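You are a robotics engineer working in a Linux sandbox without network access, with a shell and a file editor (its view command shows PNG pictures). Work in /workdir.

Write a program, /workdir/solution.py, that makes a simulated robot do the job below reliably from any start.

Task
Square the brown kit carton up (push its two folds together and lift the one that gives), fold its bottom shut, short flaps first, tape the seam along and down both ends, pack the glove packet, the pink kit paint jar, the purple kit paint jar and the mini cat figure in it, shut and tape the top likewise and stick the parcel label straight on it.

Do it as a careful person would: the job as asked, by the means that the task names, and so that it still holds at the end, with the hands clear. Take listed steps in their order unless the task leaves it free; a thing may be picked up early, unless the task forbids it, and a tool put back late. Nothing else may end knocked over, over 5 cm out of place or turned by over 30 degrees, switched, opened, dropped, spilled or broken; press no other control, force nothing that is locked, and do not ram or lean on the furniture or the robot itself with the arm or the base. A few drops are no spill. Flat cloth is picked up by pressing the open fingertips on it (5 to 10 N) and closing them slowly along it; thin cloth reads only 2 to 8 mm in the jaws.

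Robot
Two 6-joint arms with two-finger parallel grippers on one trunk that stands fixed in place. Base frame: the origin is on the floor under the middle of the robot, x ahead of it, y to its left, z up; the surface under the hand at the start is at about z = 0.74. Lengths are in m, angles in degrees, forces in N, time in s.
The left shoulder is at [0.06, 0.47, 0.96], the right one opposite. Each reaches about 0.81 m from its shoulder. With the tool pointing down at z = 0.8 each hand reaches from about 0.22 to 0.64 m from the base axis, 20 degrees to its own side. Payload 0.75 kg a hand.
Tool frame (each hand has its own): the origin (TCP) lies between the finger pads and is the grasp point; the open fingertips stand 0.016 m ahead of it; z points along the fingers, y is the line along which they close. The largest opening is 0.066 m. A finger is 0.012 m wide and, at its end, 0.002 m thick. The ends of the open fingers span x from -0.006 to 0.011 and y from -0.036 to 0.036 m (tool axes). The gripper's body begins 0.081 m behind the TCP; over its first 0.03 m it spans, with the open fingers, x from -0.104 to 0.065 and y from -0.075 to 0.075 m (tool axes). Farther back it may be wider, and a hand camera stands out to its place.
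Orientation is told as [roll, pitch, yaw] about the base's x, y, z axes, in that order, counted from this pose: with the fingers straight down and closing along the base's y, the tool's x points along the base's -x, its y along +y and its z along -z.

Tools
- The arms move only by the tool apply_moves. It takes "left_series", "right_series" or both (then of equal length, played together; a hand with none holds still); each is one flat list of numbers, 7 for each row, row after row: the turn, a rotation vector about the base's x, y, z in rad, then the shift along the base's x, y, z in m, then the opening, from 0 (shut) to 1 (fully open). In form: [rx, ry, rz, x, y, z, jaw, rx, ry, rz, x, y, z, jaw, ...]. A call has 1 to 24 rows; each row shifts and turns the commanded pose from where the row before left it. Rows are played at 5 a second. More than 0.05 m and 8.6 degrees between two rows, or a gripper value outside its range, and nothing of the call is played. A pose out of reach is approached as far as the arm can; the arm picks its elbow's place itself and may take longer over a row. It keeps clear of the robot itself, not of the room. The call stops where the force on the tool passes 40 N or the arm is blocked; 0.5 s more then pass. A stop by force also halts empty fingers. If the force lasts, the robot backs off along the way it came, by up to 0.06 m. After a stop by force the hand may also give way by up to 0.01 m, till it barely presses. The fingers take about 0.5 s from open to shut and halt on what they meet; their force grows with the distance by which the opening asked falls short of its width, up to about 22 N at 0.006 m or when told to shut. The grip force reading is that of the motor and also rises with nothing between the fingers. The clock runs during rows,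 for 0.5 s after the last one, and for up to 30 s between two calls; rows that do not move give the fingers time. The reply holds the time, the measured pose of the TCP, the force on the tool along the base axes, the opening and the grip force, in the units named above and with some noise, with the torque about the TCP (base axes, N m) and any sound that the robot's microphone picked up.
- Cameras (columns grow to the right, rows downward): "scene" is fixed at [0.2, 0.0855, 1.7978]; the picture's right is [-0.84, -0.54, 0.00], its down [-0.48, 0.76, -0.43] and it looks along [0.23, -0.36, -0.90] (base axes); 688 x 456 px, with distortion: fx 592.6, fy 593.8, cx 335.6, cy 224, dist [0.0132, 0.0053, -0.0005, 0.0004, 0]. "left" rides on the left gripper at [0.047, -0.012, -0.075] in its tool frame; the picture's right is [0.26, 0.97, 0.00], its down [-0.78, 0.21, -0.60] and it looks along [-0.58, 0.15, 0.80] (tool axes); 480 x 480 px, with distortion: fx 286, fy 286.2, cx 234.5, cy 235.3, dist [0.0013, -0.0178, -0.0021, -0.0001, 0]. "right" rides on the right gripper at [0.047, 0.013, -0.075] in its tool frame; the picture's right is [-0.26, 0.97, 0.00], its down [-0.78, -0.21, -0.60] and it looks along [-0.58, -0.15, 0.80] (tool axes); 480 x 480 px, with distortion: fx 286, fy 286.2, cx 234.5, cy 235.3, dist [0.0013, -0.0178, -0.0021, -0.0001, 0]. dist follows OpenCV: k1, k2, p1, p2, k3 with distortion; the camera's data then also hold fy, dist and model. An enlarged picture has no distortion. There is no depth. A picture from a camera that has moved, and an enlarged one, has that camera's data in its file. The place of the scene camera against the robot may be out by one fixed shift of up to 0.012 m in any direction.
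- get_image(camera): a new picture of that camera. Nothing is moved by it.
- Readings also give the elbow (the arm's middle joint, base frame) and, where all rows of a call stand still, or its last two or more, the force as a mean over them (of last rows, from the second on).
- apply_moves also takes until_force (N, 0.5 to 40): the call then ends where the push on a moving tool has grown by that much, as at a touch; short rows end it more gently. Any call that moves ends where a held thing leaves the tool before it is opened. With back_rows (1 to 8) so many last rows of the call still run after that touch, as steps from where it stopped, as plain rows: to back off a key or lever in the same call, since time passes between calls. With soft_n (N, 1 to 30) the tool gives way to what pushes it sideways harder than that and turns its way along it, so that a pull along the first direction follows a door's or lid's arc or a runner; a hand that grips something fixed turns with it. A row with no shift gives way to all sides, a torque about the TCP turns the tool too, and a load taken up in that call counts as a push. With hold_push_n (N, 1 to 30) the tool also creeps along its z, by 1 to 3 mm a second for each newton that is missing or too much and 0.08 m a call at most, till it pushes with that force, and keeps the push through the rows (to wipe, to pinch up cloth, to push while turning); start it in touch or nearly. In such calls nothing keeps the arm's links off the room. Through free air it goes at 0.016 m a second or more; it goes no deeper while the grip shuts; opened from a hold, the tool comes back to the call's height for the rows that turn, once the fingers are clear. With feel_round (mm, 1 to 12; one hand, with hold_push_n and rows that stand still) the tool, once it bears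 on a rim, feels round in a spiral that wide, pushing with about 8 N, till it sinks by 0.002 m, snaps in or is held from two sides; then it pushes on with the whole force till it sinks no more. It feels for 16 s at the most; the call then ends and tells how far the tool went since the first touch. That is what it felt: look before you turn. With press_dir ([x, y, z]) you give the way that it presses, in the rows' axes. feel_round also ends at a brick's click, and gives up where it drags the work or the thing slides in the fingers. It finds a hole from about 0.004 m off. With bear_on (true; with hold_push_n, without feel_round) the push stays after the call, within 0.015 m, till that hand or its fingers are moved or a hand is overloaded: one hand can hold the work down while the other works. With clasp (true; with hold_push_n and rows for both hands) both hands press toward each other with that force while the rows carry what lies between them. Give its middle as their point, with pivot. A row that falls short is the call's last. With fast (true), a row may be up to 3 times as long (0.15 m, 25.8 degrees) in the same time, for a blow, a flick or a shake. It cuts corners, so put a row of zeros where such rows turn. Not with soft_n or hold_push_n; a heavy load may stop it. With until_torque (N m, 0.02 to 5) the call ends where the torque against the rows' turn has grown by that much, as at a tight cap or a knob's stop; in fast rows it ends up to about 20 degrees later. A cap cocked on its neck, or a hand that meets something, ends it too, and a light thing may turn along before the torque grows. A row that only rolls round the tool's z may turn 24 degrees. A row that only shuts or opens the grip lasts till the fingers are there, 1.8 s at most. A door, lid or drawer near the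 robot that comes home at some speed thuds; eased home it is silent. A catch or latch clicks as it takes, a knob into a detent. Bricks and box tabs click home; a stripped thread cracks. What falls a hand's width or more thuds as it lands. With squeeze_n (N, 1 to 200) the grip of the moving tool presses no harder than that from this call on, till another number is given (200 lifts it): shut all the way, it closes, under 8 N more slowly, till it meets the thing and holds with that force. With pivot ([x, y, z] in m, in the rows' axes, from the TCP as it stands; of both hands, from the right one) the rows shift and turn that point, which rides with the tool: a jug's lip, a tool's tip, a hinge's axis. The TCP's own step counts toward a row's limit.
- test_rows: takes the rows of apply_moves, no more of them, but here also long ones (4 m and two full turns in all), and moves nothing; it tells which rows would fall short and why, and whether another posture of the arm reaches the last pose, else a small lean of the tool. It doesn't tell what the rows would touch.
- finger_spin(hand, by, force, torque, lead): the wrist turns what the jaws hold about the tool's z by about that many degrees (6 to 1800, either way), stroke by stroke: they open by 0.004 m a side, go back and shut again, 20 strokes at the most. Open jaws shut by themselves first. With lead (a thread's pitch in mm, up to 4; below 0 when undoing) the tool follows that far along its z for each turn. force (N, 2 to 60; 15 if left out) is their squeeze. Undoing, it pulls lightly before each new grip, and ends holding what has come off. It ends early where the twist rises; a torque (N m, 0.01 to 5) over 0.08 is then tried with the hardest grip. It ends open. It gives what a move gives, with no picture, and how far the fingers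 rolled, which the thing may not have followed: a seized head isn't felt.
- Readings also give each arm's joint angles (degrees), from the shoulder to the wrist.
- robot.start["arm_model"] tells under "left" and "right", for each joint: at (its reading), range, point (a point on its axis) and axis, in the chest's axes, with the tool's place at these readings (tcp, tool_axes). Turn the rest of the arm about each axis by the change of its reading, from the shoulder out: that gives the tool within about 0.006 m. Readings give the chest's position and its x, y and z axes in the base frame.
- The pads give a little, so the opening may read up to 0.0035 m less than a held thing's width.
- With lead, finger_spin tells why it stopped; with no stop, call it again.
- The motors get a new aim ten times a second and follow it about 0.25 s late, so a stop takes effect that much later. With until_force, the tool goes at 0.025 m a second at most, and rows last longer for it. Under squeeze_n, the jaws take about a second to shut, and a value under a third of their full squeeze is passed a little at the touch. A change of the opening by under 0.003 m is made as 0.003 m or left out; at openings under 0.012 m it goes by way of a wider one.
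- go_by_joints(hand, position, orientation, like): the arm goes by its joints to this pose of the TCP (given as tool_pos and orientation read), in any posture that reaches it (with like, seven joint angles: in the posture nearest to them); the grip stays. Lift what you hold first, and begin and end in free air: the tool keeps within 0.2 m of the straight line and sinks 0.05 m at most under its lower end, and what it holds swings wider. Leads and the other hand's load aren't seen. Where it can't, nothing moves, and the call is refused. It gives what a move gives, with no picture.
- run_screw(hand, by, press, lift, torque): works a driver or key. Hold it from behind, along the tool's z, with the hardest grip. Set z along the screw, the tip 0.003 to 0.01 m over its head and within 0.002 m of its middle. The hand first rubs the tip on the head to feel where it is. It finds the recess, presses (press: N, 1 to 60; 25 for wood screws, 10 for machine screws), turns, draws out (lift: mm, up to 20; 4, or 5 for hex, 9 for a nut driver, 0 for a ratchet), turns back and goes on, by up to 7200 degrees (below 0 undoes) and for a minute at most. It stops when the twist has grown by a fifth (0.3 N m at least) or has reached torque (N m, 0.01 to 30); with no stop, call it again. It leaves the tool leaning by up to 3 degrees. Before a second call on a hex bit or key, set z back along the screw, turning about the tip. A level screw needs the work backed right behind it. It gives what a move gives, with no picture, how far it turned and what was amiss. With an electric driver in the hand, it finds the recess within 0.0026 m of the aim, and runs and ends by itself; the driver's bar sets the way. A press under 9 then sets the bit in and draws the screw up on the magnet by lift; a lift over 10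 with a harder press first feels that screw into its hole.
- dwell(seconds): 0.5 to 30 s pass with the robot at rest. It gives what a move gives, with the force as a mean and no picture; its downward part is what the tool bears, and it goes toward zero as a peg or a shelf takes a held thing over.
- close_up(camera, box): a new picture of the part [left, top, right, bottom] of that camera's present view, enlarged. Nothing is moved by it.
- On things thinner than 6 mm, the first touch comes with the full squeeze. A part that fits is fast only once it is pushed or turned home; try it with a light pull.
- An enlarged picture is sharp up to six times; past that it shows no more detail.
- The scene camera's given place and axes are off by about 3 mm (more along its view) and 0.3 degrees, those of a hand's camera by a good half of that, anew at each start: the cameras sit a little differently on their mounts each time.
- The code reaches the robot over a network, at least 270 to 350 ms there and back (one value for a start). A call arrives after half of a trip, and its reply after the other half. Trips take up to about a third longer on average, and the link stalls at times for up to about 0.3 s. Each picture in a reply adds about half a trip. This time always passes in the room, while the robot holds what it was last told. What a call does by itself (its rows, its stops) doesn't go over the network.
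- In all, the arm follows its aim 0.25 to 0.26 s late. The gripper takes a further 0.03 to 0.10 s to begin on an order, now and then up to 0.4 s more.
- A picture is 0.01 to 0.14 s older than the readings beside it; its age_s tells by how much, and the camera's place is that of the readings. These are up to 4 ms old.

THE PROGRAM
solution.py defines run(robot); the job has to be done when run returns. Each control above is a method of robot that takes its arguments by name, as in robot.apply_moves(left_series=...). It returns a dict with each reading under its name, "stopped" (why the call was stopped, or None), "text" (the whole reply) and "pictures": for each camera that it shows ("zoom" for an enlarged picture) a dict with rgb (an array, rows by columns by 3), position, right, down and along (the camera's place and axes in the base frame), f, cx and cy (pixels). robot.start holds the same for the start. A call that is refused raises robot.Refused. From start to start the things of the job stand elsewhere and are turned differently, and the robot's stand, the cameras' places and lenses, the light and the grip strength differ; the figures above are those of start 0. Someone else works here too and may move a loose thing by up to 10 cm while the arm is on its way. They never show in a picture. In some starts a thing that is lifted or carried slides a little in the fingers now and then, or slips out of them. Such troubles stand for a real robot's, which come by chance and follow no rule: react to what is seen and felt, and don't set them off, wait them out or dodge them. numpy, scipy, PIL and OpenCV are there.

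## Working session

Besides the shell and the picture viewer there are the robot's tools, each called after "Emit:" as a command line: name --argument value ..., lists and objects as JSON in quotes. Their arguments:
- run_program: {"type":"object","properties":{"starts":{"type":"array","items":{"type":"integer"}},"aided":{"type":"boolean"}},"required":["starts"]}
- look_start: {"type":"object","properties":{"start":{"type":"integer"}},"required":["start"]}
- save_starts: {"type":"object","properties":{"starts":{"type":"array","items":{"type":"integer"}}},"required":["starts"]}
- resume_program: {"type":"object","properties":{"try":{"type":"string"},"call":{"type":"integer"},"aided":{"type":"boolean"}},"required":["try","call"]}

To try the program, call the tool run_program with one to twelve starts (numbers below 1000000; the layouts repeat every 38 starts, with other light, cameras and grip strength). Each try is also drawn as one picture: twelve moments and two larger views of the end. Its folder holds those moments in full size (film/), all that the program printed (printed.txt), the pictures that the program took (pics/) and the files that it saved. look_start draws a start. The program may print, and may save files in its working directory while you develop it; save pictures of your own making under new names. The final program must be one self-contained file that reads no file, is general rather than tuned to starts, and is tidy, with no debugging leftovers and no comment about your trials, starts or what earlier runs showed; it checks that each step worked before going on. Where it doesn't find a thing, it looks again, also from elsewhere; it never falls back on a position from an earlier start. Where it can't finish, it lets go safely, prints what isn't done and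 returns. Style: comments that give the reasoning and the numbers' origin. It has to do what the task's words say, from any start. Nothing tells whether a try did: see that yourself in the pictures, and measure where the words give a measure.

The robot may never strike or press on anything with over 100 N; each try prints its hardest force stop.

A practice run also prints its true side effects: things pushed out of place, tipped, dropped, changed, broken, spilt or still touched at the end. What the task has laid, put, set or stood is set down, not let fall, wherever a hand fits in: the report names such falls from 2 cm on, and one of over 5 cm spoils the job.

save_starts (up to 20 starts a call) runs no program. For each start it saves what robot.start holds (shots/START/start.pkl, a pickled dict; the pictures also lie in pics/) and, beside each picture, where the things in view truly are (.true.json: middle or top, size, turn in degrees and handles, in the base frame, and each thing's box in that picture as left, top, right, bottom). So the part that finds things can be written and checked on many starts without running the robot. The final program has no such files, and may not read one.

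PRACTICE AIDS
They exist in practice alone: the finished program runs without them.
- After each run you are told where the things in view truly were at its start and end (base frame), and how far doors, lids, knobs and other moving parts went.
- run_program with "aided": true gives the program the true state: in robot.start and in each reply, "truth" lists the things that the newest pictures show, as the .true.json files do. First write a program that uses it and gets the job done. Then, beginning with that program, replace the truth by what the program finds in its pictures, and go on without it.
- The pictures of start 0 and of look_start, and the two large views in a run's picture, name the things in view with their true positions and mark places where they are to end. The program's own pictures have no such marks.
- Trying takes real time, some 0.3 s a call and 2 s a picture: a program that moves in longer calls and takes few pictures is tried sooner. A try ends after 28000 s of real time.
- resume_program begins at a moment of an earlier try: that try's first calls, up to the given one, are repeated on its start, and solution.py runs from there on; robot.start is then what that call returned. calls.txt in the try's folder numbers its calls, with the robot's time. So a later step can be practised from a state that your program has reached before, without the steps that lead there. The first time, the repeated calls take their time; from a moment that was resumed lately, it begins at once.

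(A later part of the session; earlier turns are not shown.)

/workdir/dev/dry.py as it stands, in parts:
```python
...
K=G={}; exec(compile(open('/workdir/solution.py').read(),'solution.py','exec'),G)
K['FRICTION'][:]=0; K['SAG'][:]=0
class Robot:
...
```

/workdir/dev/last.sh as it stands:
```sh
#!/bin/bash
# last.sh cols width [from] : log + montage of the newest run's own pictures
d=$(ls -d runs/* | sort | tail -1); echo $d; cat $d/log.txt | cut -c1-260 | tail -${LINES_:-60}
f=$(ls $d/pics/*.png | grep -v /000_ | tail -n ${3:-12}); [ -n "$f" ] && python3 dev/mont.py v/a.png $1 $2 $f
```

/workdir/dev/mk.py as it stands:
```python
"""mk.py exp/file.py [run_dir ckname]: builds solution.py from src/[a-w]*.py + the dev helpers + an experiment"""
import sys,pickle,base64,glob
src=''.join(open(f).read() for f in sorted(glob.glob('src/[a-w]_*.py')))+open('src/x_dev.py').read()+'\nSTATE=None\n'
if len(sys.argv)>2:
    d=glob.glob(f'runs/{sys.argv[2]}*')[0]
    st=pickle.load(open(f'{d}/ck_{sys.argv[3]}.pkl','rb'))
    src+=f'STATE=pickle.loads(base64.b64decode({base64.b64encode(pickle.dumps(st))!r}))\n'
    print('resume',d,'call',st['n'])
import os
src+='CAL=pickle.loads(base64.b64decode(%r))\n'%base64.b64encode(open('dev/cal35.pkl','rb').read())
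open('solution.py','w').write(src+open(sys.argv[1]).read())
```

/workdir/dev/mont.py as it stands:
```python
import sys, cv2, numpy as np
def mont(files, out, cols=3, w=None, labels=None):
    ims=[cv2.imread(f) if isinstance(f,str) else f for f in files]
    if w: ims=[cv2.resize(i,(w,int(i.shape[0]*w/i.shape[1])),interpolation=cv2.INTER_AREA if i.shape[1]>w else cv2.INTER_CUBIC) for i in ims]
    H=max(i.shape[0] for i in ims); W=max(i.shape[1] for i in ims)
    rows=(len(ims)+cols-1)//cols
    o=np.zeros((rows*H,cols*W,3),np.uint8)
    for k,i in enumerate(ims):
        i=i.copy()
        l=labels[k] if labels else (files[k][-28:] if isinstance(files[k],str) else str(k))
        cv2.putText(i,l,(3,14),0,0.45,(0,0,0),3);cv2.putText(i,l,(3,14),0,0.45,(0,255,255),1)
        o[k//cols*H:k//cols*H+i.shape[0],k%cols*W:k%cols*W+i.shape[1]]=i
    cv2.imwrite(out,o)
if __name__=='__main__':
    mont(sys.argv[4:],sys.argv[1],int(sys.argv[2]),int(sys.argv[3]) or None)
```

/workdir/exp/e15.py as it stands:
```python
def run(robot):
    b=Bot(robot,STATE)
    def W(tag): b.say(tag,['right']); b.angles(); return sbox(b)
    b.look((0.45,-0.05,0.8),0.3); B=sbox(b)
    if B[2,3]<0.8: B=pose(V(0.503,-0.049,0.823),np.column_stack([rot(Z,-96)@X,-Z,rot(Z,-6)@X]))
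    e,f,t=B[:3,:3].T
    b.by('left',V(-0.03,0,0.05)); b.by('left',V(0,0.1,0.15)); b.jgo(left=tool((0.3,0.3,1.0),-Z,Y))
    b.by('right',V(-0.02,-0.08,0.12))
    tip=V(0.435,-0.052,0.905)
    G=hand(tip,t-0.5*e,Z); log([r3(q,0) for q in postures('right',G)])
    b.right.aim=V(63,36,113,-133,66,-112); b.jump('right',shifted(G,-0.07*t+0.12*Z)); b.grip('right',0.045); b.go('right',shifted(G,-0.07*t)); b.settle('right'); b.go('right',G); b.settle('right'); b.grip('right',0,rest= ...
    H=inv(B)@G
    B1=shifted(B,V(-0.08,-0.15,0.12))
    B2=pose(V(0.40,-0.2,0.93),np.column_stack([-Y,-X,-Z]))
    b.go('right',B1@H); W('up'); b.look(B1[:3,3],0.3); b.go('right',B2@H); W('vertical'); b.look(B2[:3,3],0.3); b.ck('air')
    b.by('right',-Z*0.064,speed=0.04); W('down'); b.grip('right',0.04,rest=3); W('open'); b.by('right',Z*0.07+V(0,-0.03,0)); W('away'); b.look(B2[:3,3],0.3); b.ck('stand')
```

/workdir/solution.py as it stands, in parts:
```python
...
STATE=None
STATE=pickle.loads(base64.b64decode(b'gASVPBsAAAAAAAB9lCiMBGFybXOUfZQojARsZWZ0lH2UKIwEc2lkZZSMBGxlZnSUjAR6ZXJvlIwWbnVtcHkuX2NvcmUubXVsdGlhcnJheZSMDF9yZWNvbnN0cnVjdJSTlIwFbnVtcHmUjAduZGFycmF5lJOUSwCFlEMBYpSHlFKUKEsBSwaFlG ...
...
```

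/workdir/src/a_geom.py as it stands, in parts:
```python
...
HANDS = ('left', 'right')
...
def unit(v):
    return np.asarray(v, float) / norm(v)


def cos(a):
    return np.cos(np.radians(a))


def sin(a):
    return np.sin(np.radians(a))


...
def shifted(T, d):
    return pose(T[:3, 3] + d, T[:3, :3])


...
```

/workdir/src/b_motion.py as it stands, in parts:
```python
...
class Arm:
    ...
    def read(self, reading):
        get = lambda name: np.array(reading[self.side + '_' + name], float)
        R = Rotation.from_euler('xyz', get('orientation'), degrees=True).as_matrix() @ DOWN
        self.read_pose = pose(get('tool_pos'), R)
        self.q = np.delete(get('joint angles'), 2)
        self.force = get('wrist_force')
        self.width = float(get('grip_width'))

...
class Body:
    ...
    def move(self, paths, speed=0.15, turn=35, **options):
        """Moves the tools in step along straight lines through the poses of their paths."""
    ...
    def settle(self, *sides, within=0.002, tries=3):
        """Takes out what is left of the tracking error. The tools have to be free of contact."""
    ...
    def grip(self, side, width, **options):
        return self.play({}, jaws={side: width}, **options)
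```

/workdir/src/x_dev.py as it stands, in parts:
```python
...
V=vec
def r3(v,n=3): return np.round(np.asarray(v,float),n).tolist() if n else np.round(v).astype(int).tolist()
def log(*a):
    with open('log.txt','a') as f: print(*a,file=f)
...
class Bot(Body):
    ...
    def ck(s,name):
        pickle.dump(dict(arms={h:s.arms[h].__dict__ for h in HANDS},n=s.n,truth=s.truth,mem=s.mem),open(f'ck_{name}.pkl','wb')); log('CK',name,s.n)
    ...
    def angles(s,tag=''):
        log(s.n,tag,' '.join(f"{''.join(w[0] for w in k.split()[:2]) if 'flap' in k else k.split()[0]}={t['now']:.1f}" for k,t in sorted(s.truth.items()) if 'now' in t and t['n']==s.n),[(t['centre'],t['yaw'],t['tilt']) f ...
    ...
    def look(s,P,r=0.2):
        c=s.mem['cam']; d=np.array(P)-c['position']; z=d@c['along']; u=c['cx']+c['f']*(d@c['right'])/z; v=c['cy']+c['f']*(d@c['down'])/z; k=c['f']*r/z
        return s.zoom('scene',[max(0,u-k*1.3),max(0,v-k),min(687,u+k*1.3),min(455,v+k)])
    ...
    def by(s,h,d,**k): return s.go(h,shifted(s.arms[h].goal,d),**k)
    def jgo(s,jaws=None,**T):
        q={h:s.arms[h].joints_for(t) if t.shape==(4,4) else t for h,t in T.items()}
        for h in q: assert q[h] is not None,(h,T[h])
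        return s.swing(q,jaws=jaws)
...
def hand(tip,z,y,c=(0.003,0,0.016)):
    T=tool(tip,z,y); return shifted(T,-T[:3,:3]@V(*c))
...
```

```bash
cd /workdir; sed -i "s/V(63,36,113,-133,66,-112)/V(63,36,113,-133,66,68)/; s/G=hand(tip,t-0.5\*e,Z)/G=hand(tip,t-0.5*e,-Z)/" exp/e15.py; python3 dev/mk.py exp/e15.py 037 sq; python3 dev/dry.py 35; grep ' q ' /tmp/dry/log.txt
```

```text
resume runs/037_start35 call 110
call 13 right BAD [0.395, -0.2, 1.021] from [51, -12, 134, -106, 24, 34] to [47, -11, 130, -80, 17, 9]
call 13 right BAD [0.406, -0.203, 1.017] from [47, -11, 130, -80, 17, 9] to [43, -10, 125, -42, 17, -29]
call 13 right BAD [0.416, -0.205, 1.015] from [43, -10, 125, -42, 17, -29] to [39, -7, 119, -13, 22, -56]
dry ok 19 calls 74 rows 3 bad
121 pinch r [0.419, -0.055, 0.905] lag [0, 0, 0] [0, 0, 0] F [0, 0, 0] w 0.0 q [64, 38, 110, -136, 68, 64]
122 up r [0.339, -0.205, 1.025] lag [0, 0, 0] [0, 0, 0] F [0, 0, 0] w 0.0 q [66, -4, 147, -133, 65, 59]
124 vertical r [0.482, -0.215, 1.013] lag [0, 0, 0] [0, 0, 0] F [0, 0, 0] w 0.0 q [23, 20, 76, 22, 76, -76]
126 down r [0.482, -0.215, 0.949] lag [0, 0, 0] [0, 0, 0] F [0, 0, 0] w 0.0 q [23, 23, 84, 23, 66, -81]
127 open r [0.482, -0.215, 0.949] lag [0, 0, 0] [0, 0, 0] F [0, 0, 0] w 0.04 q [23, 23, 84, 23, 66, -81]
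128 away r [0.482, -0.245, 1.019] lag [0, 0, 0] [0, 0, 0] F [0, 0, 0] w 0.04 q [19, 18, 78, 22, 77, -79]
```

Emit:
resume_program --try "037_start35" --call 110 --aided true

```text
start 35: the program ran to its end; ended at 226 s after 19 calls; force stops 0; side effects: none; picture: runs/039_start35/film.png
truly, at the start (base frame, m): brown kit carton middle [0.474, -0.105, 0.742], turned -90.0 degrees; glove packet middle [0.44, 0.348, 0.753], turned 91.0 degrees; brown kit carton inside top [0.429, -0.105, 0.818], turned -90.0 degrees; kit paint jar middle [0.566, 0.042, 0.765], turned 7.0 degrees; kit paint jar middle [0.497, 0.235, 0.765], turned 35.0 degrees; mini cat figure middle [0.352, 0.304, 0.778], turned -99.0 degrees; parcel label middle [0.594, 0.195, 0.815], turned -90.0 degrees; brown kit carton left bottom flap middle [0.389, -0.07, 0.748], turned to 0.0 degrees (shut 90.0, open 0.0); brown kit carton front bottom flap middle [0.385, -0.105, 0.742], turned to 0.0 degrees (shut 90.0, open 0.0); label feeder middle [0.62, 0.195, 0.777], turned -90.0 degrees; brown kit carton back bottom flap middle [0.385, -0.255, 0.751], turned to 0.0 degrees (shut 90.0, open 0.0); brown kit carton left wall middle [0.474, -0.07, 0.748], turned to 2.0 degrees (shut 90.0, open 0.0); brown kit carton back wall middle [0.474, -0.255, 0.751], turned to 178.0 degrees (shut 90.0, open 0.0); brown kit carton left top flap middle [0.559, -0.07, 0.748], turned to 0.0 degrees (shut 90.0, open 0.0)
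truly, at the end (base frame, m): brown kit carton middle [0.328, -0.188, 0.866], turned -87.0 degrees; glove packet middle [0.44, 0.348, 0.753], turned 91.0 degrees; brown kit carton inside top [0.405, -0.183, 0.911], turned -87.0 degrees; kit paint jar middle [0.577, 0.111, 0.765], turned 39.0 degrees; kit paint jar middle [0.497, 0.235, 0.765], turned 35.0 degrees; mini cat figure middle [0.352, 0.304, 0.778], turned -99.0 degrees; parcel label middle [0.594, 0.195, 0.815], turned -90.0 degrees; brown kit carton back bottom flap middle [0.483, -0.208, 0.955], turned to -4.1 degrees (shut 90.0, open 0.0); brown kit carton right bottom flap middle [0.41, -0.309, 0.951], turned to 0.6 degrees (shut 90.0, open 0.0); brown kit carton back wall middle [0.48, -0.208, 0.866], turned to 101.4 degrees (shut 90.0, open 0.0); brown kit carton front bottom flap middle [0.32, -0.188, 0.954], turned to -12.3 degrees (shut 90.0, open 0.0); brown kit carton right wall middle [0.41, -0.31, 0.866], turned to 78.6 degrees (shut 90.0, open 0.0); brown kit carton left bottom flap middle [0.398, -0.087, 0.951], turned to 0.4 degrees (shut 90.0, open 0.0); brown kit carton left wall middle [0.398, -0.086, 0.866], turned to 78.6 degrees (shut 90.0, open 0.0); brown kit carton back top flap middle [0.48, -0.208, 0.778], turned to 0.1 degrees (shut 90.0, open 0.0); brown kit carton right top flap middle [0.41, -0.31, 0.782], turned to -1.0 degrees (shut 90.0, open 0.0)
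truly, parts that move: brown kit carton left bottom flap turns from 90 (shut) to 0 (open) degrees: 0 at the start, 0 to 0.4 on the way, 0.4 at the end; brown kit carton front bottom flap turns from 90 (shut) to 0 (open) degrees: 0 at the start, -12.3 to 0 on the way, -12.3 at the end; brown kit carton back bottom flap turns from 90 (shut) to 0 (open) degrees: 0 at the start, -6.5 to 0.7 on the way, -4.1 at the end; brown kit carton left wall turns from 90 (shut) to 0 (open) degrees: 2 at the start, 2 to 82.7 on the way, 78.6 at the end; brown kit carton back wall turns from 90 (shut) to 0 (open) degrees: 178 at the start, 97.3 to 178 on the way, 101.4 at the end; brown kit carton left top flap turns from 90 (shut) to 0 (open) degrees: 0 at the start, 0 to 1.3 on the way, 1.3 at the end; brown kit carton right bottom flap turns from 90 (shut) to 0 (open) degrees: 0.6 at the start, 0.6 to 0.6 on the way, 0.6 at the end; brown kit carton right wall turns from 90 (shut) to 0 (open) degrees: 82.7 at the start, 78.6 to 82.7 on the way, 78.6 at the end
```

```bash
cd /workdir; dev/last.sh 2 600 4
```

```text
runs/039_start35
111  box [0.504, -0.049, 0.823] x [-0.1, -0.99, -0.05] z [0.99, -0.1, -0.06]
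[[63, 36, 112, -132, 65, 67], [63, 36, 112, 48, -65, -113]]
121 pinch r [0.42, -0.054, 0.904] lag [1, 1, -1] [0, 0, 0] F [-3, -5, 4] w 0.0025 q [64, 38, 110, -135, 66, 63]
121  bb=-0.1 bt=0.1 back=97.5 fb=-9.7 lb=0.4 lt=1.3 left=82.5 rb=0.6 rt=-1.0 right=82.5 [([0.501, -0.039, 0.748], -96.0, 3)]
121  box [0.504, -0.05, 0.824] x [-0.11, -0.99, -0.03] z [0.99, -0.1, -0.05]
CK pinch 121
122 up r [0.34, -0.206, 1.022] lag [1, -1, -3] [0, 0, 0] F [3, 7, -6] w 0.0024 q [65, -4, 146, -132, 63, 57]
122  bb=-1.3 bt=0.1 back=101.1 fb=-12.3 lb=0.4 left=78.9 rb=0.6 rt=-1.0 right=78.9 [([0.427, -0.185, 0.868], -96.0, 1)]
122  box [0.427, -0.199, 0.944] x [-0.12, -0.99, -0.05] z [0.99, -0.12, -0.01]
124 vertical r [0.479, -0.211, 1.019] lag [1, -1, 0] [0, 0, 0] F [-9, -4, -4] w 0.0024 q [23, 20, 76, 21, 76, -79]
124  bb=-6.5 bt=0.1 back=101.0 fb=-12.3 lb=0.4 left=79.0 rb=0.6 rt=-1.0 right=79.0 [([0.337, -0.188, 0.909], -87.0, 82)]
124  box [0.413, -0.2, 0.92] x [-0.01, -1.0, 0.0] z [0.16, -0.0, -0.99]
CK air 125
126 down r [0.48, -0.212, 0.955] lag [2, -2, 0] [0, 0, 0] F [2, 0, 6] w 0.0024 q [23, 22, 84, 24, 66, -84]
126  bb=0.7 bt=0.1 back=101.4 fb=-12.3 lb=0.4 left=78.6 rb=0.6 rt=-1.0 right=78.6 [([0.328, -0.188, 0.867], -87.0, 90)]
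126  box [0.405, -0.2, 0.867] x [-0.01, -1.0, 0.01] z [0.01, -0.01, -1.0]
127 open r [0.48, -0.212, 0.954] lag [2, -2, -1] [0, 0, 0] F [1, 0, 4] w 0.0405 q [23, 22, 85, 24, 66, -84]
127  bb=-4.1 bt=0.1 back=101.4 fb=-12.3 lb=0.4 left=78.6 rb=0.6 rt=-1.0 right=78.6 [([0.328, -0.188, 0.866], -87.0, 90)]
127  box [0.405, -0.199, 0.866] x [-0.01, -1.0, 0.01] z [0.01, -0.01, -1.0]
128 away r [0.479, -0.243, 1.023] lag [1, -2, -1] [0, 0, 0] F [2, 1, -5] w 0.0405 q [20, 17, 78, 22, 78, -82]
128  bb=-4.1 bt=0.1 back=101.4 fb=-12.3 lb=0.4 left=78.6 rb=0.6 rt=-1.0 right=78.6 [([0.328, -0.188, 0.866], -87.0, 90)]
128  box [0.405, -0.199, 0.866] x [-0.01, -1.0, 0.01] z [0.01, -0.01, -1.0]
CK stand 129
```

View /workdir/v/a.png

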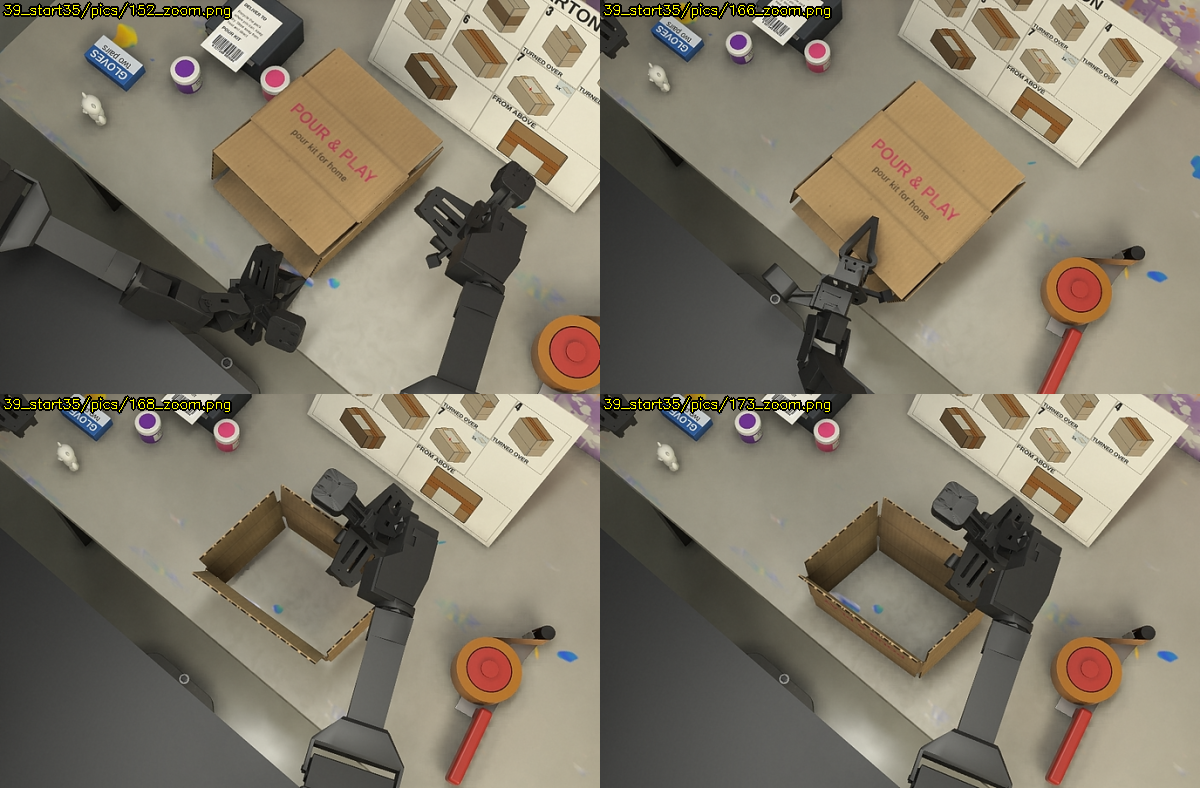

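```bash
cd /workdir; cat >> src/x_dev.py <<'E'
def flap_tip(b,name,th,r=0.06,along=0,out=0.0):
    """point on the outer face of a flap that stands up, at angle th"""
    t=b.truth[name]; a=unit(V(*t['axis'])*V(1,1,0)); inward=np.cross(a,Z)
    return V(*t['pivot'])+a*along+r*(Z*cos(th)+inward*sin(th))+(0.0035+out)*(Z*sin(th)-inward*cos(th))
E
cat > exp/e16.py <<'E'
def run(robot):
    b=Bot(robot,STATE); C=V(0.405,-0.2,0.9)
    def W(tag): log(tag,'L',r3(b.left.lag*1e3,0),'R',r3(b.right.lag*1e3,0)); b.angles()
    T0={k:dict(v) for k,v in b.truth.items()}
    class F: truth=T0
    for k in ('left bottom flap','right bottom flap'): log(T0[k])
    L=lambda th,out=0: hand(flap_tip(F,'left bottom flap',th,out=out),V(0.5,-1.0,-1),X)
    R=lambda th,out=0: hand(flap_tip(F,'right bottom flap',th,out=out),V(0.0,0.25,-1),Y)
    b.jgo(right=shifted(R(0,0.02),0.07*Z),left=shifted(L(0,0.03),0.03*Z),jaws=dict(left=0,right=0))
    b.move(dict(left=L(0,0.012),right=R(0,0.012))); b.settle(*HANDS); b.look(C,0.25)
    def to(*ths,out=0): b.move(dict(left=[L(t,out) for t in ths],right=[R(t,out) for t in ths]),speed=0.06); W(f'th{ths[-1]}')
    to(0,15,30); to(45,60); to(75,90); b.look(C,0.25); b.ck('s90'); to(75,60,45,30,out=0.005); to(45,60,75,90,105); to(120); b.look(C,0.25); to(105,90,75,60,45,out=0.005); b.ck('s120')
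    b.by('left',V(-0.03,0.1,0.05))
    def to(*ths,out=0): b.move(dict(right=[R(t,out) for t in ths]),speed=0.06); W(f'th{ths[-1]}')
    to(60,75,90,105,120,135); to(120,105,90,75,60,out=0.005); to(75,90,105,120,135,150); b.look(C,0.25); to(135,120,105,90,75,out=0.005); b.ck('s150')
E
python3 dev/mk.py exp/e16.py 039 stand; python3 dev/dry.py 35
```

```text
resume runs/039_start35 call 129
call 1 left BAD [0.444, -0.053, 0.825] from [51, 44, 80, 50, 10, -76] to [51, 45, 81, 56, 9, -81]
call 2 left BAD [0.445, -0.053, 0.827] from [51, 45, 81, 56, 9, -81] to [51, 45, 81, 56, 9, -81]
call 4 left BAD [0.433, -0.053, 0.827] from [51, 45, 81, 56, 9, -81] to [53, 44, 83, 59, 7, -84]
call 4 left BAD [0.425, -0.052, 0.826] from [53, 44, 83, 59, 7, -84] to [53, 43, 85, 62, 6, -87]
call 4 left BAD [0.417, -0.052, 0.825] from [53, 43, 85, 62, 6, -87] to [54, 42, 86, 65, 6, -90]
call 4 left BAD [0.41, -0.052, 0.822] from [54, 42, 86, 65, 6, -90] to [55, 42, 87, 71, 5, -95]
call 4 left BAD [0.403, -0.051, 0.819] from [55, 42, 87, 71, 5, -95] to [55, 42, 89, 78, 4, -102]
call 5 left BAD [0.396, -0.05, 0.813] from [55, 42, 89, 78, 4, -102] to [56, 42, 90, 89, 3, -112]
call 5 left BAD [0.389, -0.049, 0.808] from [56, 42, 90, 89, 3, -112] to [57, 42, 91, 102, 3, -125]
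call 5 left BAD [0.383, -0.049, 0.8] from [57, 42, 91, 102, 3, -125] to [57, 42, 91, 117, 3, -140]
call 5 left BAD [0.376, -0.048, 0.793] from [57, 42, 91, 117, 3, -140] to [58, 43, 92, 132, 3, -153]Traceback (most recent call last):
  File "/workdir/dev/dry.py", line 38, in <module>
    r=Robot(); G['run'](r); print('dry ok',r.n,'calls',r.rows,'rows',r.bad,'bad')
               ~~~~~~~~^^^
  File "solution.py", line 500, in run
    to(0,15,30); to(45,60); to(75,90); b.look(C,0.25); b.ck('s90'); to(75,60,45,30,out=0.005); to(45,60,75,90,105); to(120); b.look(C,0.25); to(105,90,75,60,45,out=0.005); b.ck('s120')
                            ~~^^^^^^^
  File "solution.py", line 499, in to
    def to(*ths,out=0): b.move(dict(left=[L(t,out) for t in ths],right=[R(t,out) for t in ths]),speed=0.06); W(f'th{ths[-1]}')
                        ~~~~~~^^^^^^^^^^^^^^^^^^^^^^^^^^^^^^^^^^^^^^^^^^^^^^^^^^^^^^^^^^^^^^^^^^^^^^^^^^^^^
  File "solution.py", line 265, in move
    raise Trouble(f'the {side} hand cannot reach {np.round(T[:3, 3], 2)}')
Trouble: the left hand cannot reach [ 0.36 -0.06  0.76]
```

```bash
cd /workdir; python3 - <<'E'
s=open('dev/dry.py').read()
s=s.replace("K['FRICTION'][:]=0;","if G.get('STATE'): st['truth']=[dict(t,name=k) for k,t in G['STATE']['truth'].items()]\nK['FRICTION'][:]=0;")
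open('dev/dry.py','w').write(s)
E
python3 dev/dry.py 35; head -3 /tmp/dry/log.txt
```

```text
dry ok 19 calls 109 rows 0 bad
{'name': 'left bottom flap', 'centre': [0.398, -0.087, 0.951], 'handles': [[0.422, -0.09, 0.981]], 'moves': 'turns', 'axis': [0.99, -0.14, 0.0], 'pivot': [0.398, -0.086, 0.913], 'now': 0.4, 'shut_open': [90.0, 0.0], 'n': 129}
{'name': 'right bottom flap', 'centre': [0.41, -0.309, 0.951], 'handles': [[0.387, -0.305, 0.981]], 'moves': 'turns', 'axis': [-0.99, 0.14, 0.0], 'pivot': [0.41, -0.31, 0.913], 'now': 0.6, 'shut_open': [90.0, 0.0], 'n': 129}
th30 L [0, 0, -1] R [1, -1, -1]
```

Emit:
resume_program --try "039_start35" --call 129 --aided true

```text
start 35: the program ran to its end; ended at 262 s after 18 calls; force stops 0; side effects: kit carton left bottom is still touched; kit carton back bottom is still touched; picture: runs/040_start35/film.png
truly, at the start (base frame, m): brown kit carton middle [0.474, -0.105, 0.742], turned -90.0 degrees; glove packet middle [0.44, 0.348, 0.753], turned 91.0 degrees; brown kit carton inside top [0.429, -0.105, 0.818], turned -90.0 degrees; kit paint jar middle [0.566, 0.042, 0.765], turned 7.0 degrees; kit paint jar middle [0.497, 0.235, 0.765], turned 35.0 degrees; mini cat figure middle [0.352, 0.304, 0.778], turned -99.0 degrees; parcel label middle [0.594, 0.195, 0.815], turned -90.0 degrees; brown kit carton left bottom flap middle [0.389, -0.07, 0.748], turned to 0.0 degrees (shut 90.0, open 0.0); brown kit carton front bottom flap middle [0.385, -0.105, 0.742], turned to 0.0 degrees (shut 90.0, open 0.0); label feeder middle [0.62, 0.195, 0.777], turned -90.0 degrees; brown kit carton back bottom flap middle [0.385, -0.255, 0.751], turned to 0.0 degrees (shut 90.0, open 0.0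); brown kit carton left wall middle [0.474, -0.07, 0.748], turned to 2.0 degrees (shut 90.0, open 0.0); brown kit carton back wall middle [0.474, -0.255, 0.751], turned to 178.0 degrees (shut 90.0, open 0.0); brown kit carton left top flap middle [0.559, -0.07, 0.748], turned to 0.0 degrees (shut 90.0, open 0.0)
truly, at the end (base frame, m): brown kit carton middle [0.264, -0.041, 0.887], turned -66.0 degrees; glove packet middle [0.44, 0.348, 0.753], turned 91.0 degrees; brown kit carton inside top [0.326, -0.037, 0.951], turned -66.0 degrees; kit paint jar middle [0.577, 0.111, 0.765], turned 39.0 degrees; kit paint jar middle [0.497, 0.235, 0.765], turned 35.0 degrees; mini cat figure middle [0.352, 0.304, 0.778], turned -99.0 degrees; parcel label middle [0.594, 0.195, 0.815], turned -90.0 degrees; brown kit carton left bottom flap middle [0.282, 0.0, 1.002], turned to 15.1 degrees (shut 90.0, open 0.0); brown kit carton right bottom flap middle [0.366, -0.185, 0.937], turned to 0.9 degrees (shut 90.0, open 0.0); brown kit carton back bottom flap middle [0.408, -0.1, 0.987], turned to -14.8 degrees (shut 90.0, open 0.0); brown kit carton left wall middle [0.298, 0.043, 0.931], turned to 59.9 degrees (shut 90.0, open 0.0); brown kit carton back wall middle [0.414, -0.068, 0.905], turned to 120.1 degrees (shut 90.0, open 0.0); brown kit carton right wall middle [0.381, -0.152, 0.861], turned to 59.9 degrees (shut 90.0, open 0.0); brown kit carton front bottom flap middle [0.239, -0.079, 0.962], turned to -17.5 degrees (shut 90.0, open 0.0); brown kit carton left top flap middle [0.313, 0.077, 0.855], turned to 0.6 degrees (shut 90.0, open 0.0); brown kit carton right top flap middle [0.396, -0.118, 0.784], turned to -1.0 degrees (shut 90.0, open 0.0)
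truly, parts that move: brown kit carton left bottom flap turns from 90 (shut) to 0 (open) degrees: 0 at the start, 0 to 22.9 on the way, 15.1 at the end; brown kit carton front bottom flap turns from 90 (shut) to 0 (open) degrees: 0 at the start, -21.9 to 0 on the way, -17.5 at the end; brown kit carton back bottom flap turns from 90 (shut) to 0 (open) degrees: 0 at the start, -14.8 to 0.7 on the way, -14.8 at the end; brown kit carton left wall turns from 90 (shut) to 0 (open) degrees: 2 at the start, 2 to 78.6 on the way, 59.9 at the end; brown kit carton back wall turns from 90 (shut) to 0 (open) degrees: 178 at the start, 97.3 to 178 on the way, 120.1 at the end; brown kit carton left top flap turns from 90 (shut) to 0 (open) degrees: 0 at the start, 0 to 1.3 on the way, 0.6 at the end; brown kit carton right bottom flap turns from 90 (shut) to 0 (open) degrees: 0.6 at the start, -1.6 to 12.7 on the way, 0.9 at the end; brown kit carton right wall turns from 90 (shut) to 0 (open) degrees: 82.7 at the start, 18.6 to 82.7 on the way, 59.9 at the end
```

```bash
cd /workdir; dev/last.sh 2 600 4
```

```text
runs/040_start35
{'name': 'brown kit carton left bottom flap', 'centre': [0.398, -0.087, 0.951], 'handles': [[0.422, -0.09, 0.981]], 'moves': 'turns', 'axis': [0.99, -0.14, 0.0], 'pivot': [0.398, -0.086, 0.913], 'now': 0.4, 'shut_open': [90.0, 0.0], 'n': 129}
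{'name': 'brown kit carton right bottom flap', 'centre': [0.41, -0.309, 0.951], 'handles': [[0.387, -0.305, 0.981]], 'moves': 'turns', 'axis': [-0.99, 0.14, 0.0], 'pivot': [0.41, -0.31, 0.913], 'now': 0.6, 'shut_open': [90.0, 0.0], 'n': 129}
th30 L [3, 1, 2] R [3, -5, 0]
133  bb=-4.1 back=123.7 fb=-12.3 lb=10.9 lt=1.3 left=56.3 rb=9.5 rt=-1.0 right=56.3 [([0.292, -0.182, 0.866], -64.0, 90)]
th60 L [3, 0, 15] R [6, -5, 1]
134  bb=-9.6 bt=-0.3 back=146.5 fb=-12.6 lb=16.0 left=33.5 rb=12.7 rt=-1.0 right=33.5 [([0.308, -0.154, 0.866], -55.0, 90)]
th90 L [4, -2, 34] R [2, -2, 0]
135  bb=-11.9 bt=-0.5 back=160.6 fb=-16.2 lb=17.2 left=19.4 rb=9.1 rt=-1.0 right=19.4 [([0.326, -0.141, 0.866], -49.0, 90)]
CK s90 136
th30 L [0, 0, -8] R [0, -1, -3]
137  bb=-14.8 back=132.0 fb=-17.5 lb=15.9 lt=0.7 left=48.0 rb=1.5 rt=-1.0 right=48.0 [([0.3, -0.149, 0.866], -62.0, 83)]
th105 L [4, -5, 45] R [1, -2, -1]
138  bb=-11.4 bt=-0.1 back=161.3 fb=-19.5 lb=20.4 left=18.7 rb=8.4 rt=-1.0 right=18.7 [([0.329, -0.141, 0.866], -49.0, 90)]
th120 L [5, -9, 55] R [3, 3, 6]
139  bb=-13.6 bt=1.5 back=161.4 fb=-21.5 lb=22.4 left=18.6 rb=5.5 rt=-1.0 right=18.6 [([0.33, -0.14, 0.866], -49.0, 90)]
th45 L [1, 1, -9] R [2, -2, -3]
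141  bb=-14.1 back=142.3 fb=-17.6 lb=20.4 lt=0.7 left=37.7 rb=1.5 rt=-1.0 right=37.7 [([0.316, -0.142, 0.865], -56.0, 81)]
CK s120 141
th135 L [1, 1, -9] R [1, 0, -1]
143  bb=-14.7 back=120.3 fb=-17.6 lb=15.6 lt=0.7 left=59.7 rb=-1.5 rt=-1.0 right=59.7 [([0.263, -0.042, 0.887], -67.0, 73)]
th60 L [1, 2, -9] R [2, -2, -4]
144  bb=-14.7 bt=1.4 back=120.2 fb=-17.6 lb=15.5 lt=0.7 left=59.8 rb=-1.5 right=59.8 [([0.263, -0.042, 0.888], -67.0, 73)]
th150 L [1, 2, -8] R [1, 1, -2]
145  bb=-14.7 back=120.2 fb=-17.5 lb=15.4 lt=0.6 left=59.8 rb=-1.6 rt=-1.0 right=59.8 [([0.263, -0.041, 0.888], -67.0, 73)]
th75 L [1, 2, -7] R [1, -1, -3]
147  bb=-14.8 bt=1.4 back=120.1 fb=-17.5 lb=15.1 lt=0.6 left=59.9 rb=0.9 right=59.9 [([0.264, -0.041, 0.887], -66.0, 72)]
CK s150 147
```

View /workdir/v/a.png

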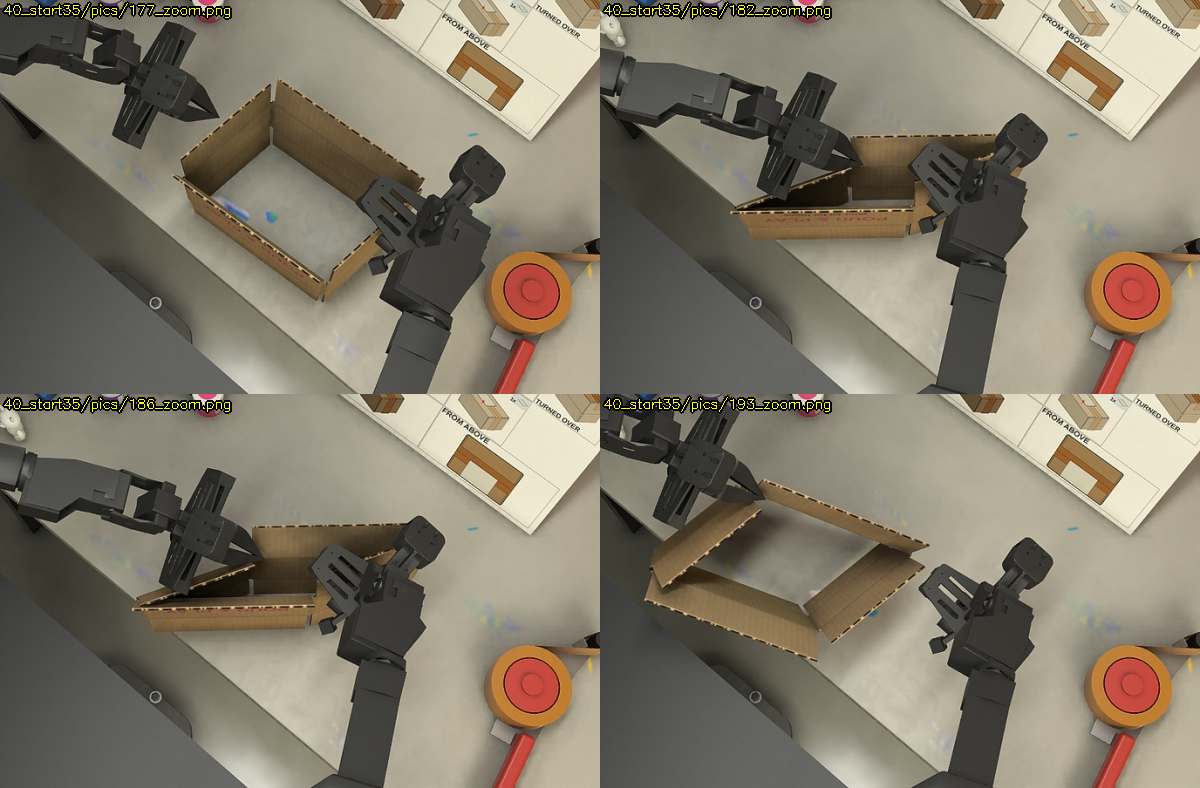

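```bash
cd /workdir
cat > exp/e17.py <<'E'
def run(robot):
    b=Bot(robot,STATE); C=V(0.405,-0.2,0.9)
    def W(tag): log(tag,'L',r3(b.left.lag*1e3,0),'R',r3(b.right.lag*1e3,0)); b.angles()
    T0={k:dict(v) for k,v in b.truth.items()}
    class F: truth=T0
    f=T0['front bottom flap']; a=V(*f['axis']); a=a*np.sign(a[1]); inward=np.cross(a,Z)
    G=hand(V(*f['pivot'])+0.07*a+0.04*Z-0.002*inward,-a-Z,X)
    # right flap as it will stand once square
    F.truth['right bottom flap']=dict(pivot=V(*f['pivot'])-0.11*a+0.075*inward-0.004*Z,axis=-inward)
    R=lambda th,out=0: hand(flap_tip(F,'right bottom flap',th,along=0.02,out=out),V(0.0,0.25,-1),Y)
    b.jgo(right=shifted(R(0,0.03),0.07*Z),left=shifted(G,0.07*Z+0.03*a),jaws=dict(left=0.05,right=0))
    b.move(dict(left=G,right=R(0,0.025))); b.settle(*HANDS); b.grip('left',0,rest=3); W('hold'); b.look(C,0.25); b.ck('hold')
    def to(*ths,out=0): b.move(dict(right=[R(t,out) for t in ths]),speed=0.06); W(f'th{ths[-1]}')
    to(0); to(15,30); to(45,60); to(75,90); b.look(C,0.25); b.ck('s90'); to(75,60,45,30,out=0.005); to(45,60,75,90,105); to(120); b.look(C,0.25); to(105,90,75,60,45,out=0.005); b.ck('s120')
    to(60,75,90,105,120,135); to(120,105,90,75,60,out=0.005);  b.look(C,0.25); b.ck('s135')
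E
python3 dev/mk.py exp/e17.py 039 stand; python3 dev/dry.py 35
```

```text
resume runs/039_start35 call 129
dry ok 18 calls 89 rows 0 bad
```

Emit:
resume_program --try "039_start35" --call 129 --aided true

```text
start 35: the program ran to its end; ended at 262 s after 20 calls; force stops 3, the hardest at 49 N; side effects: kit carton front bottom is still touched; picture: runs/041_start35/film.png
truly, at the start (base frame, m): brown kit carton middle [0.474, -0.105, 0.742], turned -90.0 degrees; glove packet middle [0.44, 0.348, 0.753], turned 91.0 degrees; brown kit carton inside top [0.429, -0.105, 0.818], turned -90.0 degrees; kit paint jar middle [0.566, 0.042, 0.765], turned 7.0 degrees; kit paint jar middle [0.497, 0.235, 0.765], turned 35.0 degrees; mini cat figure middle [0.352, 0.304, 0.778], turned -99.0 degrees; parcel label middle [0.594, 0.195, 0.815], turned -90.0 degrees; brown kit carton left bottom flap middle [0.389, -0.07, 0.748], turned to 0.0 degrees (shut 90.0, open 0.0); brown kit carton front bottom flap middle [0.385, -0.105, 0.742], turned to 0.0 degrees (shut 90.0, open 0.0); label feeder middle [0.62, 0.195, 0.777], turned -90.0 degrees; brown kit carton back bottom flap middle [0.385, -0.255, 0.751], turned to 0.0 degrees (shut 90.0, open 0.0); brown kit carton left wall middle [0.474, -0.07, 0.748], turned to 2.0 degrees (shut 90.0, open 0.0); brown kit carton back wall middle [0.474, -0.255, 0.751], turned to 178.0 degrees (shut 90.0, open 0.0); brown kit carton left top flap middle [0.559, -0.07, 0.748], turned to 0.0 degrees (shut 90.0, open 0.0)
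truly, at the end (base frame, m): brown kit carton middle [0.341, -0.149, 0.867], turned -87.0 degrees; glove packet middle [0.44, 0.348, 0.753], turned 91.0 degrees; brown kit carton inside top [0.418, -0.146, 0.911], turned -87.0 degrees; kit paint jar middle [0.577, 0.111, 0.765], turned 39.0 degrees; kit paint jar middle [0.497, 0.235, 0.765], turned 35.0 degrees; mini cat figure middle [0.352, 0.304, 0.778], turned -99.0 degrees; parcel label middle [0.594, 0.195, 0.815], turned -90.0 degrees; brown kit carton right bottom flap middle [0.423, -0.236, 0.941], turned to 43.4 degrees (shut 90.0, open 0.0); brown kit carton front bottom flap middle [0.339, -0.149, 0.955], turned to -3.4 degrees (shut 90.0, open 0.0); brown kit carton left bottom flap middle [0.413, -0.038, 0.951], turned to -0.2 degrees (shut 90.0, open 0.0); brown kit carton right wall middle [0.423, -0.262, 0.867], turned to 86.4 degrees (shut 90.0, open 0.0); brown kit carton left wall middle [0.413, -0.038, 0.867], turned to 86.4 degrees (shut 90.0, open 0.0); brown kit carton back bottom flap middle [0.501, -0.151, 0.955], turned to -9.6 degrees (shut 90.0, open 0.0); brown kit carton back wall middle [0.495, -0.151, 0.866], turned to 93.6 degrees (shut 90.0, open 0.0); brown kit carton front top flap middle [0.341, -0.149, 0.778], turned to -0.5 degrees (shut 90.0, open 0.0); brown kit carton right top flap middle [0.423, -0.263, 0.782], turned to -1.0 degrees (shut 90.0, open 0.0)
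truly, parts that move: brown kit carton left bottom flap turns from 90 (shut) to 0 (open) degrees: 0 at the start, -0.2 to 10.4 on the way, -0.2 at the end; brown kit carton front bottom flap turns from 90 (shut) to 0 (open) degrees: 0 at the start, -12.3 to 0 on the way, -3.4 at the end; brown kit carton back bottom flap turns from 90 (shut) to 0 (open) degrees: 0 at the start, -20.2 to 0 on the way, -9.6 at the end; brown kit carton left wall turns from 90 (shut) to 0 (open) degrees: 2 at the start, 2 to 86.5 on the way, 86.4 at the end; brown kit carton back wall turns from 90 (shut) to 0 (open) degrees: 178 at the start, 93.5 to 178 on the way, 93.6 at the end; brown kit carton left top flap turns from 90 (shut) to 0 (open) degrees: 0 at the start, 0 to 1.3 on the way, 1.3 at the end; brown kit carton right bottom flap turns from 90 (shut) to 0 (open) degrees: 0.6 at the start, 0.6 to 78 on the way, 43.4 at the end; brown kit carton right wall turns from 90 (shut) to 0 (open) degrees: 78.6 at the start, 71.1 to 86.5 on the way, 86.4 at the end
```

```bash
cd /workdir; dev/last.sh 2 600 4
```

```text
runs/041_start35
hold L [2, 2, 3] R [-1, 1, 1]
135  bb=-4.1 back=108.8 fb=-0.6 ft=10.0 lb=9.4 left=71.2 rb=0.6 rt=-1.0 right=71.2 [([0.33, -0.167, 0.879], -79.0, 92)]
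CK hold 136
th0 L [2, 2, 4] R [2, -1, 2]
137  bb=-4.1 back=108.8 fb=-0.6 ft=10.0 lb=9.4 left=71.2 rb=0.6 rt=-1.0 right=71.2 [([0.33, -0.167, 0.879], -79.0, 92)]
th30 L [2, 2, 4] R [4, -4, 4]
138  bb=-4.1 back=108.8 fb=-0.6 ft=10.0 lb=9.4 left=71.2 rb=4.3 rt=-1.0 right=71.2 [([0.33, -0.167, 0.879], -79.0, 92)]
th60 L [4, 3, 4] R [8, -12, 15]
139  bb=-12.8 back=108.9 fb=-0.8 ft=9.1 lb=9.4 left=71.1 rb=39.4 rt=-1.0 right=71.1 [([0.332, -0.167, 0.88], -79.0, 93)]
140 apply_moves !! stopped in row 4 (right hand): the force on the tool passed its limit at 40 N (the readings are from after the stop); the commanded pose is now the measured one []
th90 L [9, 6, 4] R [0, 0, 0]
140  bb=-20.2 back=105.4 fb=-0.5 ft=3.9 lb=10.4 left=74.6 rb=56.5 rt=-1.0 right=74.6 [([0.338, -0.164, 0.88], -78.0, 92)]
CK s90 141
th30 L [8, 5, 4] R [3, -1, 11]
142  bb=-9.7 back=100.9 fb=-2.8 ft=1.4 lb=-0.1 left=79.1 rb=28.2 rt=-1.0 right=79.1 [([0.332, -0.164, 0.88], -86.0, 92)]
th105 L [10, 7, 0] R [4, 1, 27]
143  bb=-13.3 back=96.4 fb=-2.6 ft=1.0 lb=-0.2 left=83.6 rb=71.1 rt=-1.0 right=83.6 [([0.334, -0.15, 0.868], -87.0, 90)]
144 apply_moves !! stopped in row 2 (right hand): the force on the tool passed its limit at 40 N (the readings are from after the stop); the commanded pose is now the measured one []
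th120 L [15, 10, -2] R [0, 0, 0]
144  bb=-12.2 back=95.1 fb=-3.4 ft=-1.4 lb=-0.2 left=84.9 rb=75.0 rt=-1.0 right=84.9 [([0.339, -0.149, 0.867], -88.0, 90)]
th45 L [13, 9, -1] R [4, -1, 10]
146  bb=-9.6 back=94.8 fb=-2.4 ft=0.5 lb=-0.2 left=85.2 rb=39.6 rt=-1.0 right=85.2 [([0.337, -0.15, 0.867], -87.0, 90)]
CK s120 146
147 apply_moves !! stopped in row 12 (right hand): the force on the tool passed its limit at 49 N (the readings are from after the stop); the commanded pose is now the measured one []
th135 L [18, 10, -2] R [0, 0, 0]
147  bb=-9.6 back=93.9 fb=-3.8 ft=-2.9 lb=-0.2 left=86.1 rb=78.0 rt=-1.0 right=86.1 [([0.343, -0.149, 0.866], -87.0, 90)]
th60 L [16, 9, -2] R [4, 1, 10]
148  bb=-9.6 back=93.5 fb=-3.4 ft=-0.5 lb=-0.2 left=86.5 rb=43.4 rt=-1.0 right=86.5 [([0.341, -0.149, 0.867], -88.0, 90)]
CK s135 149
```

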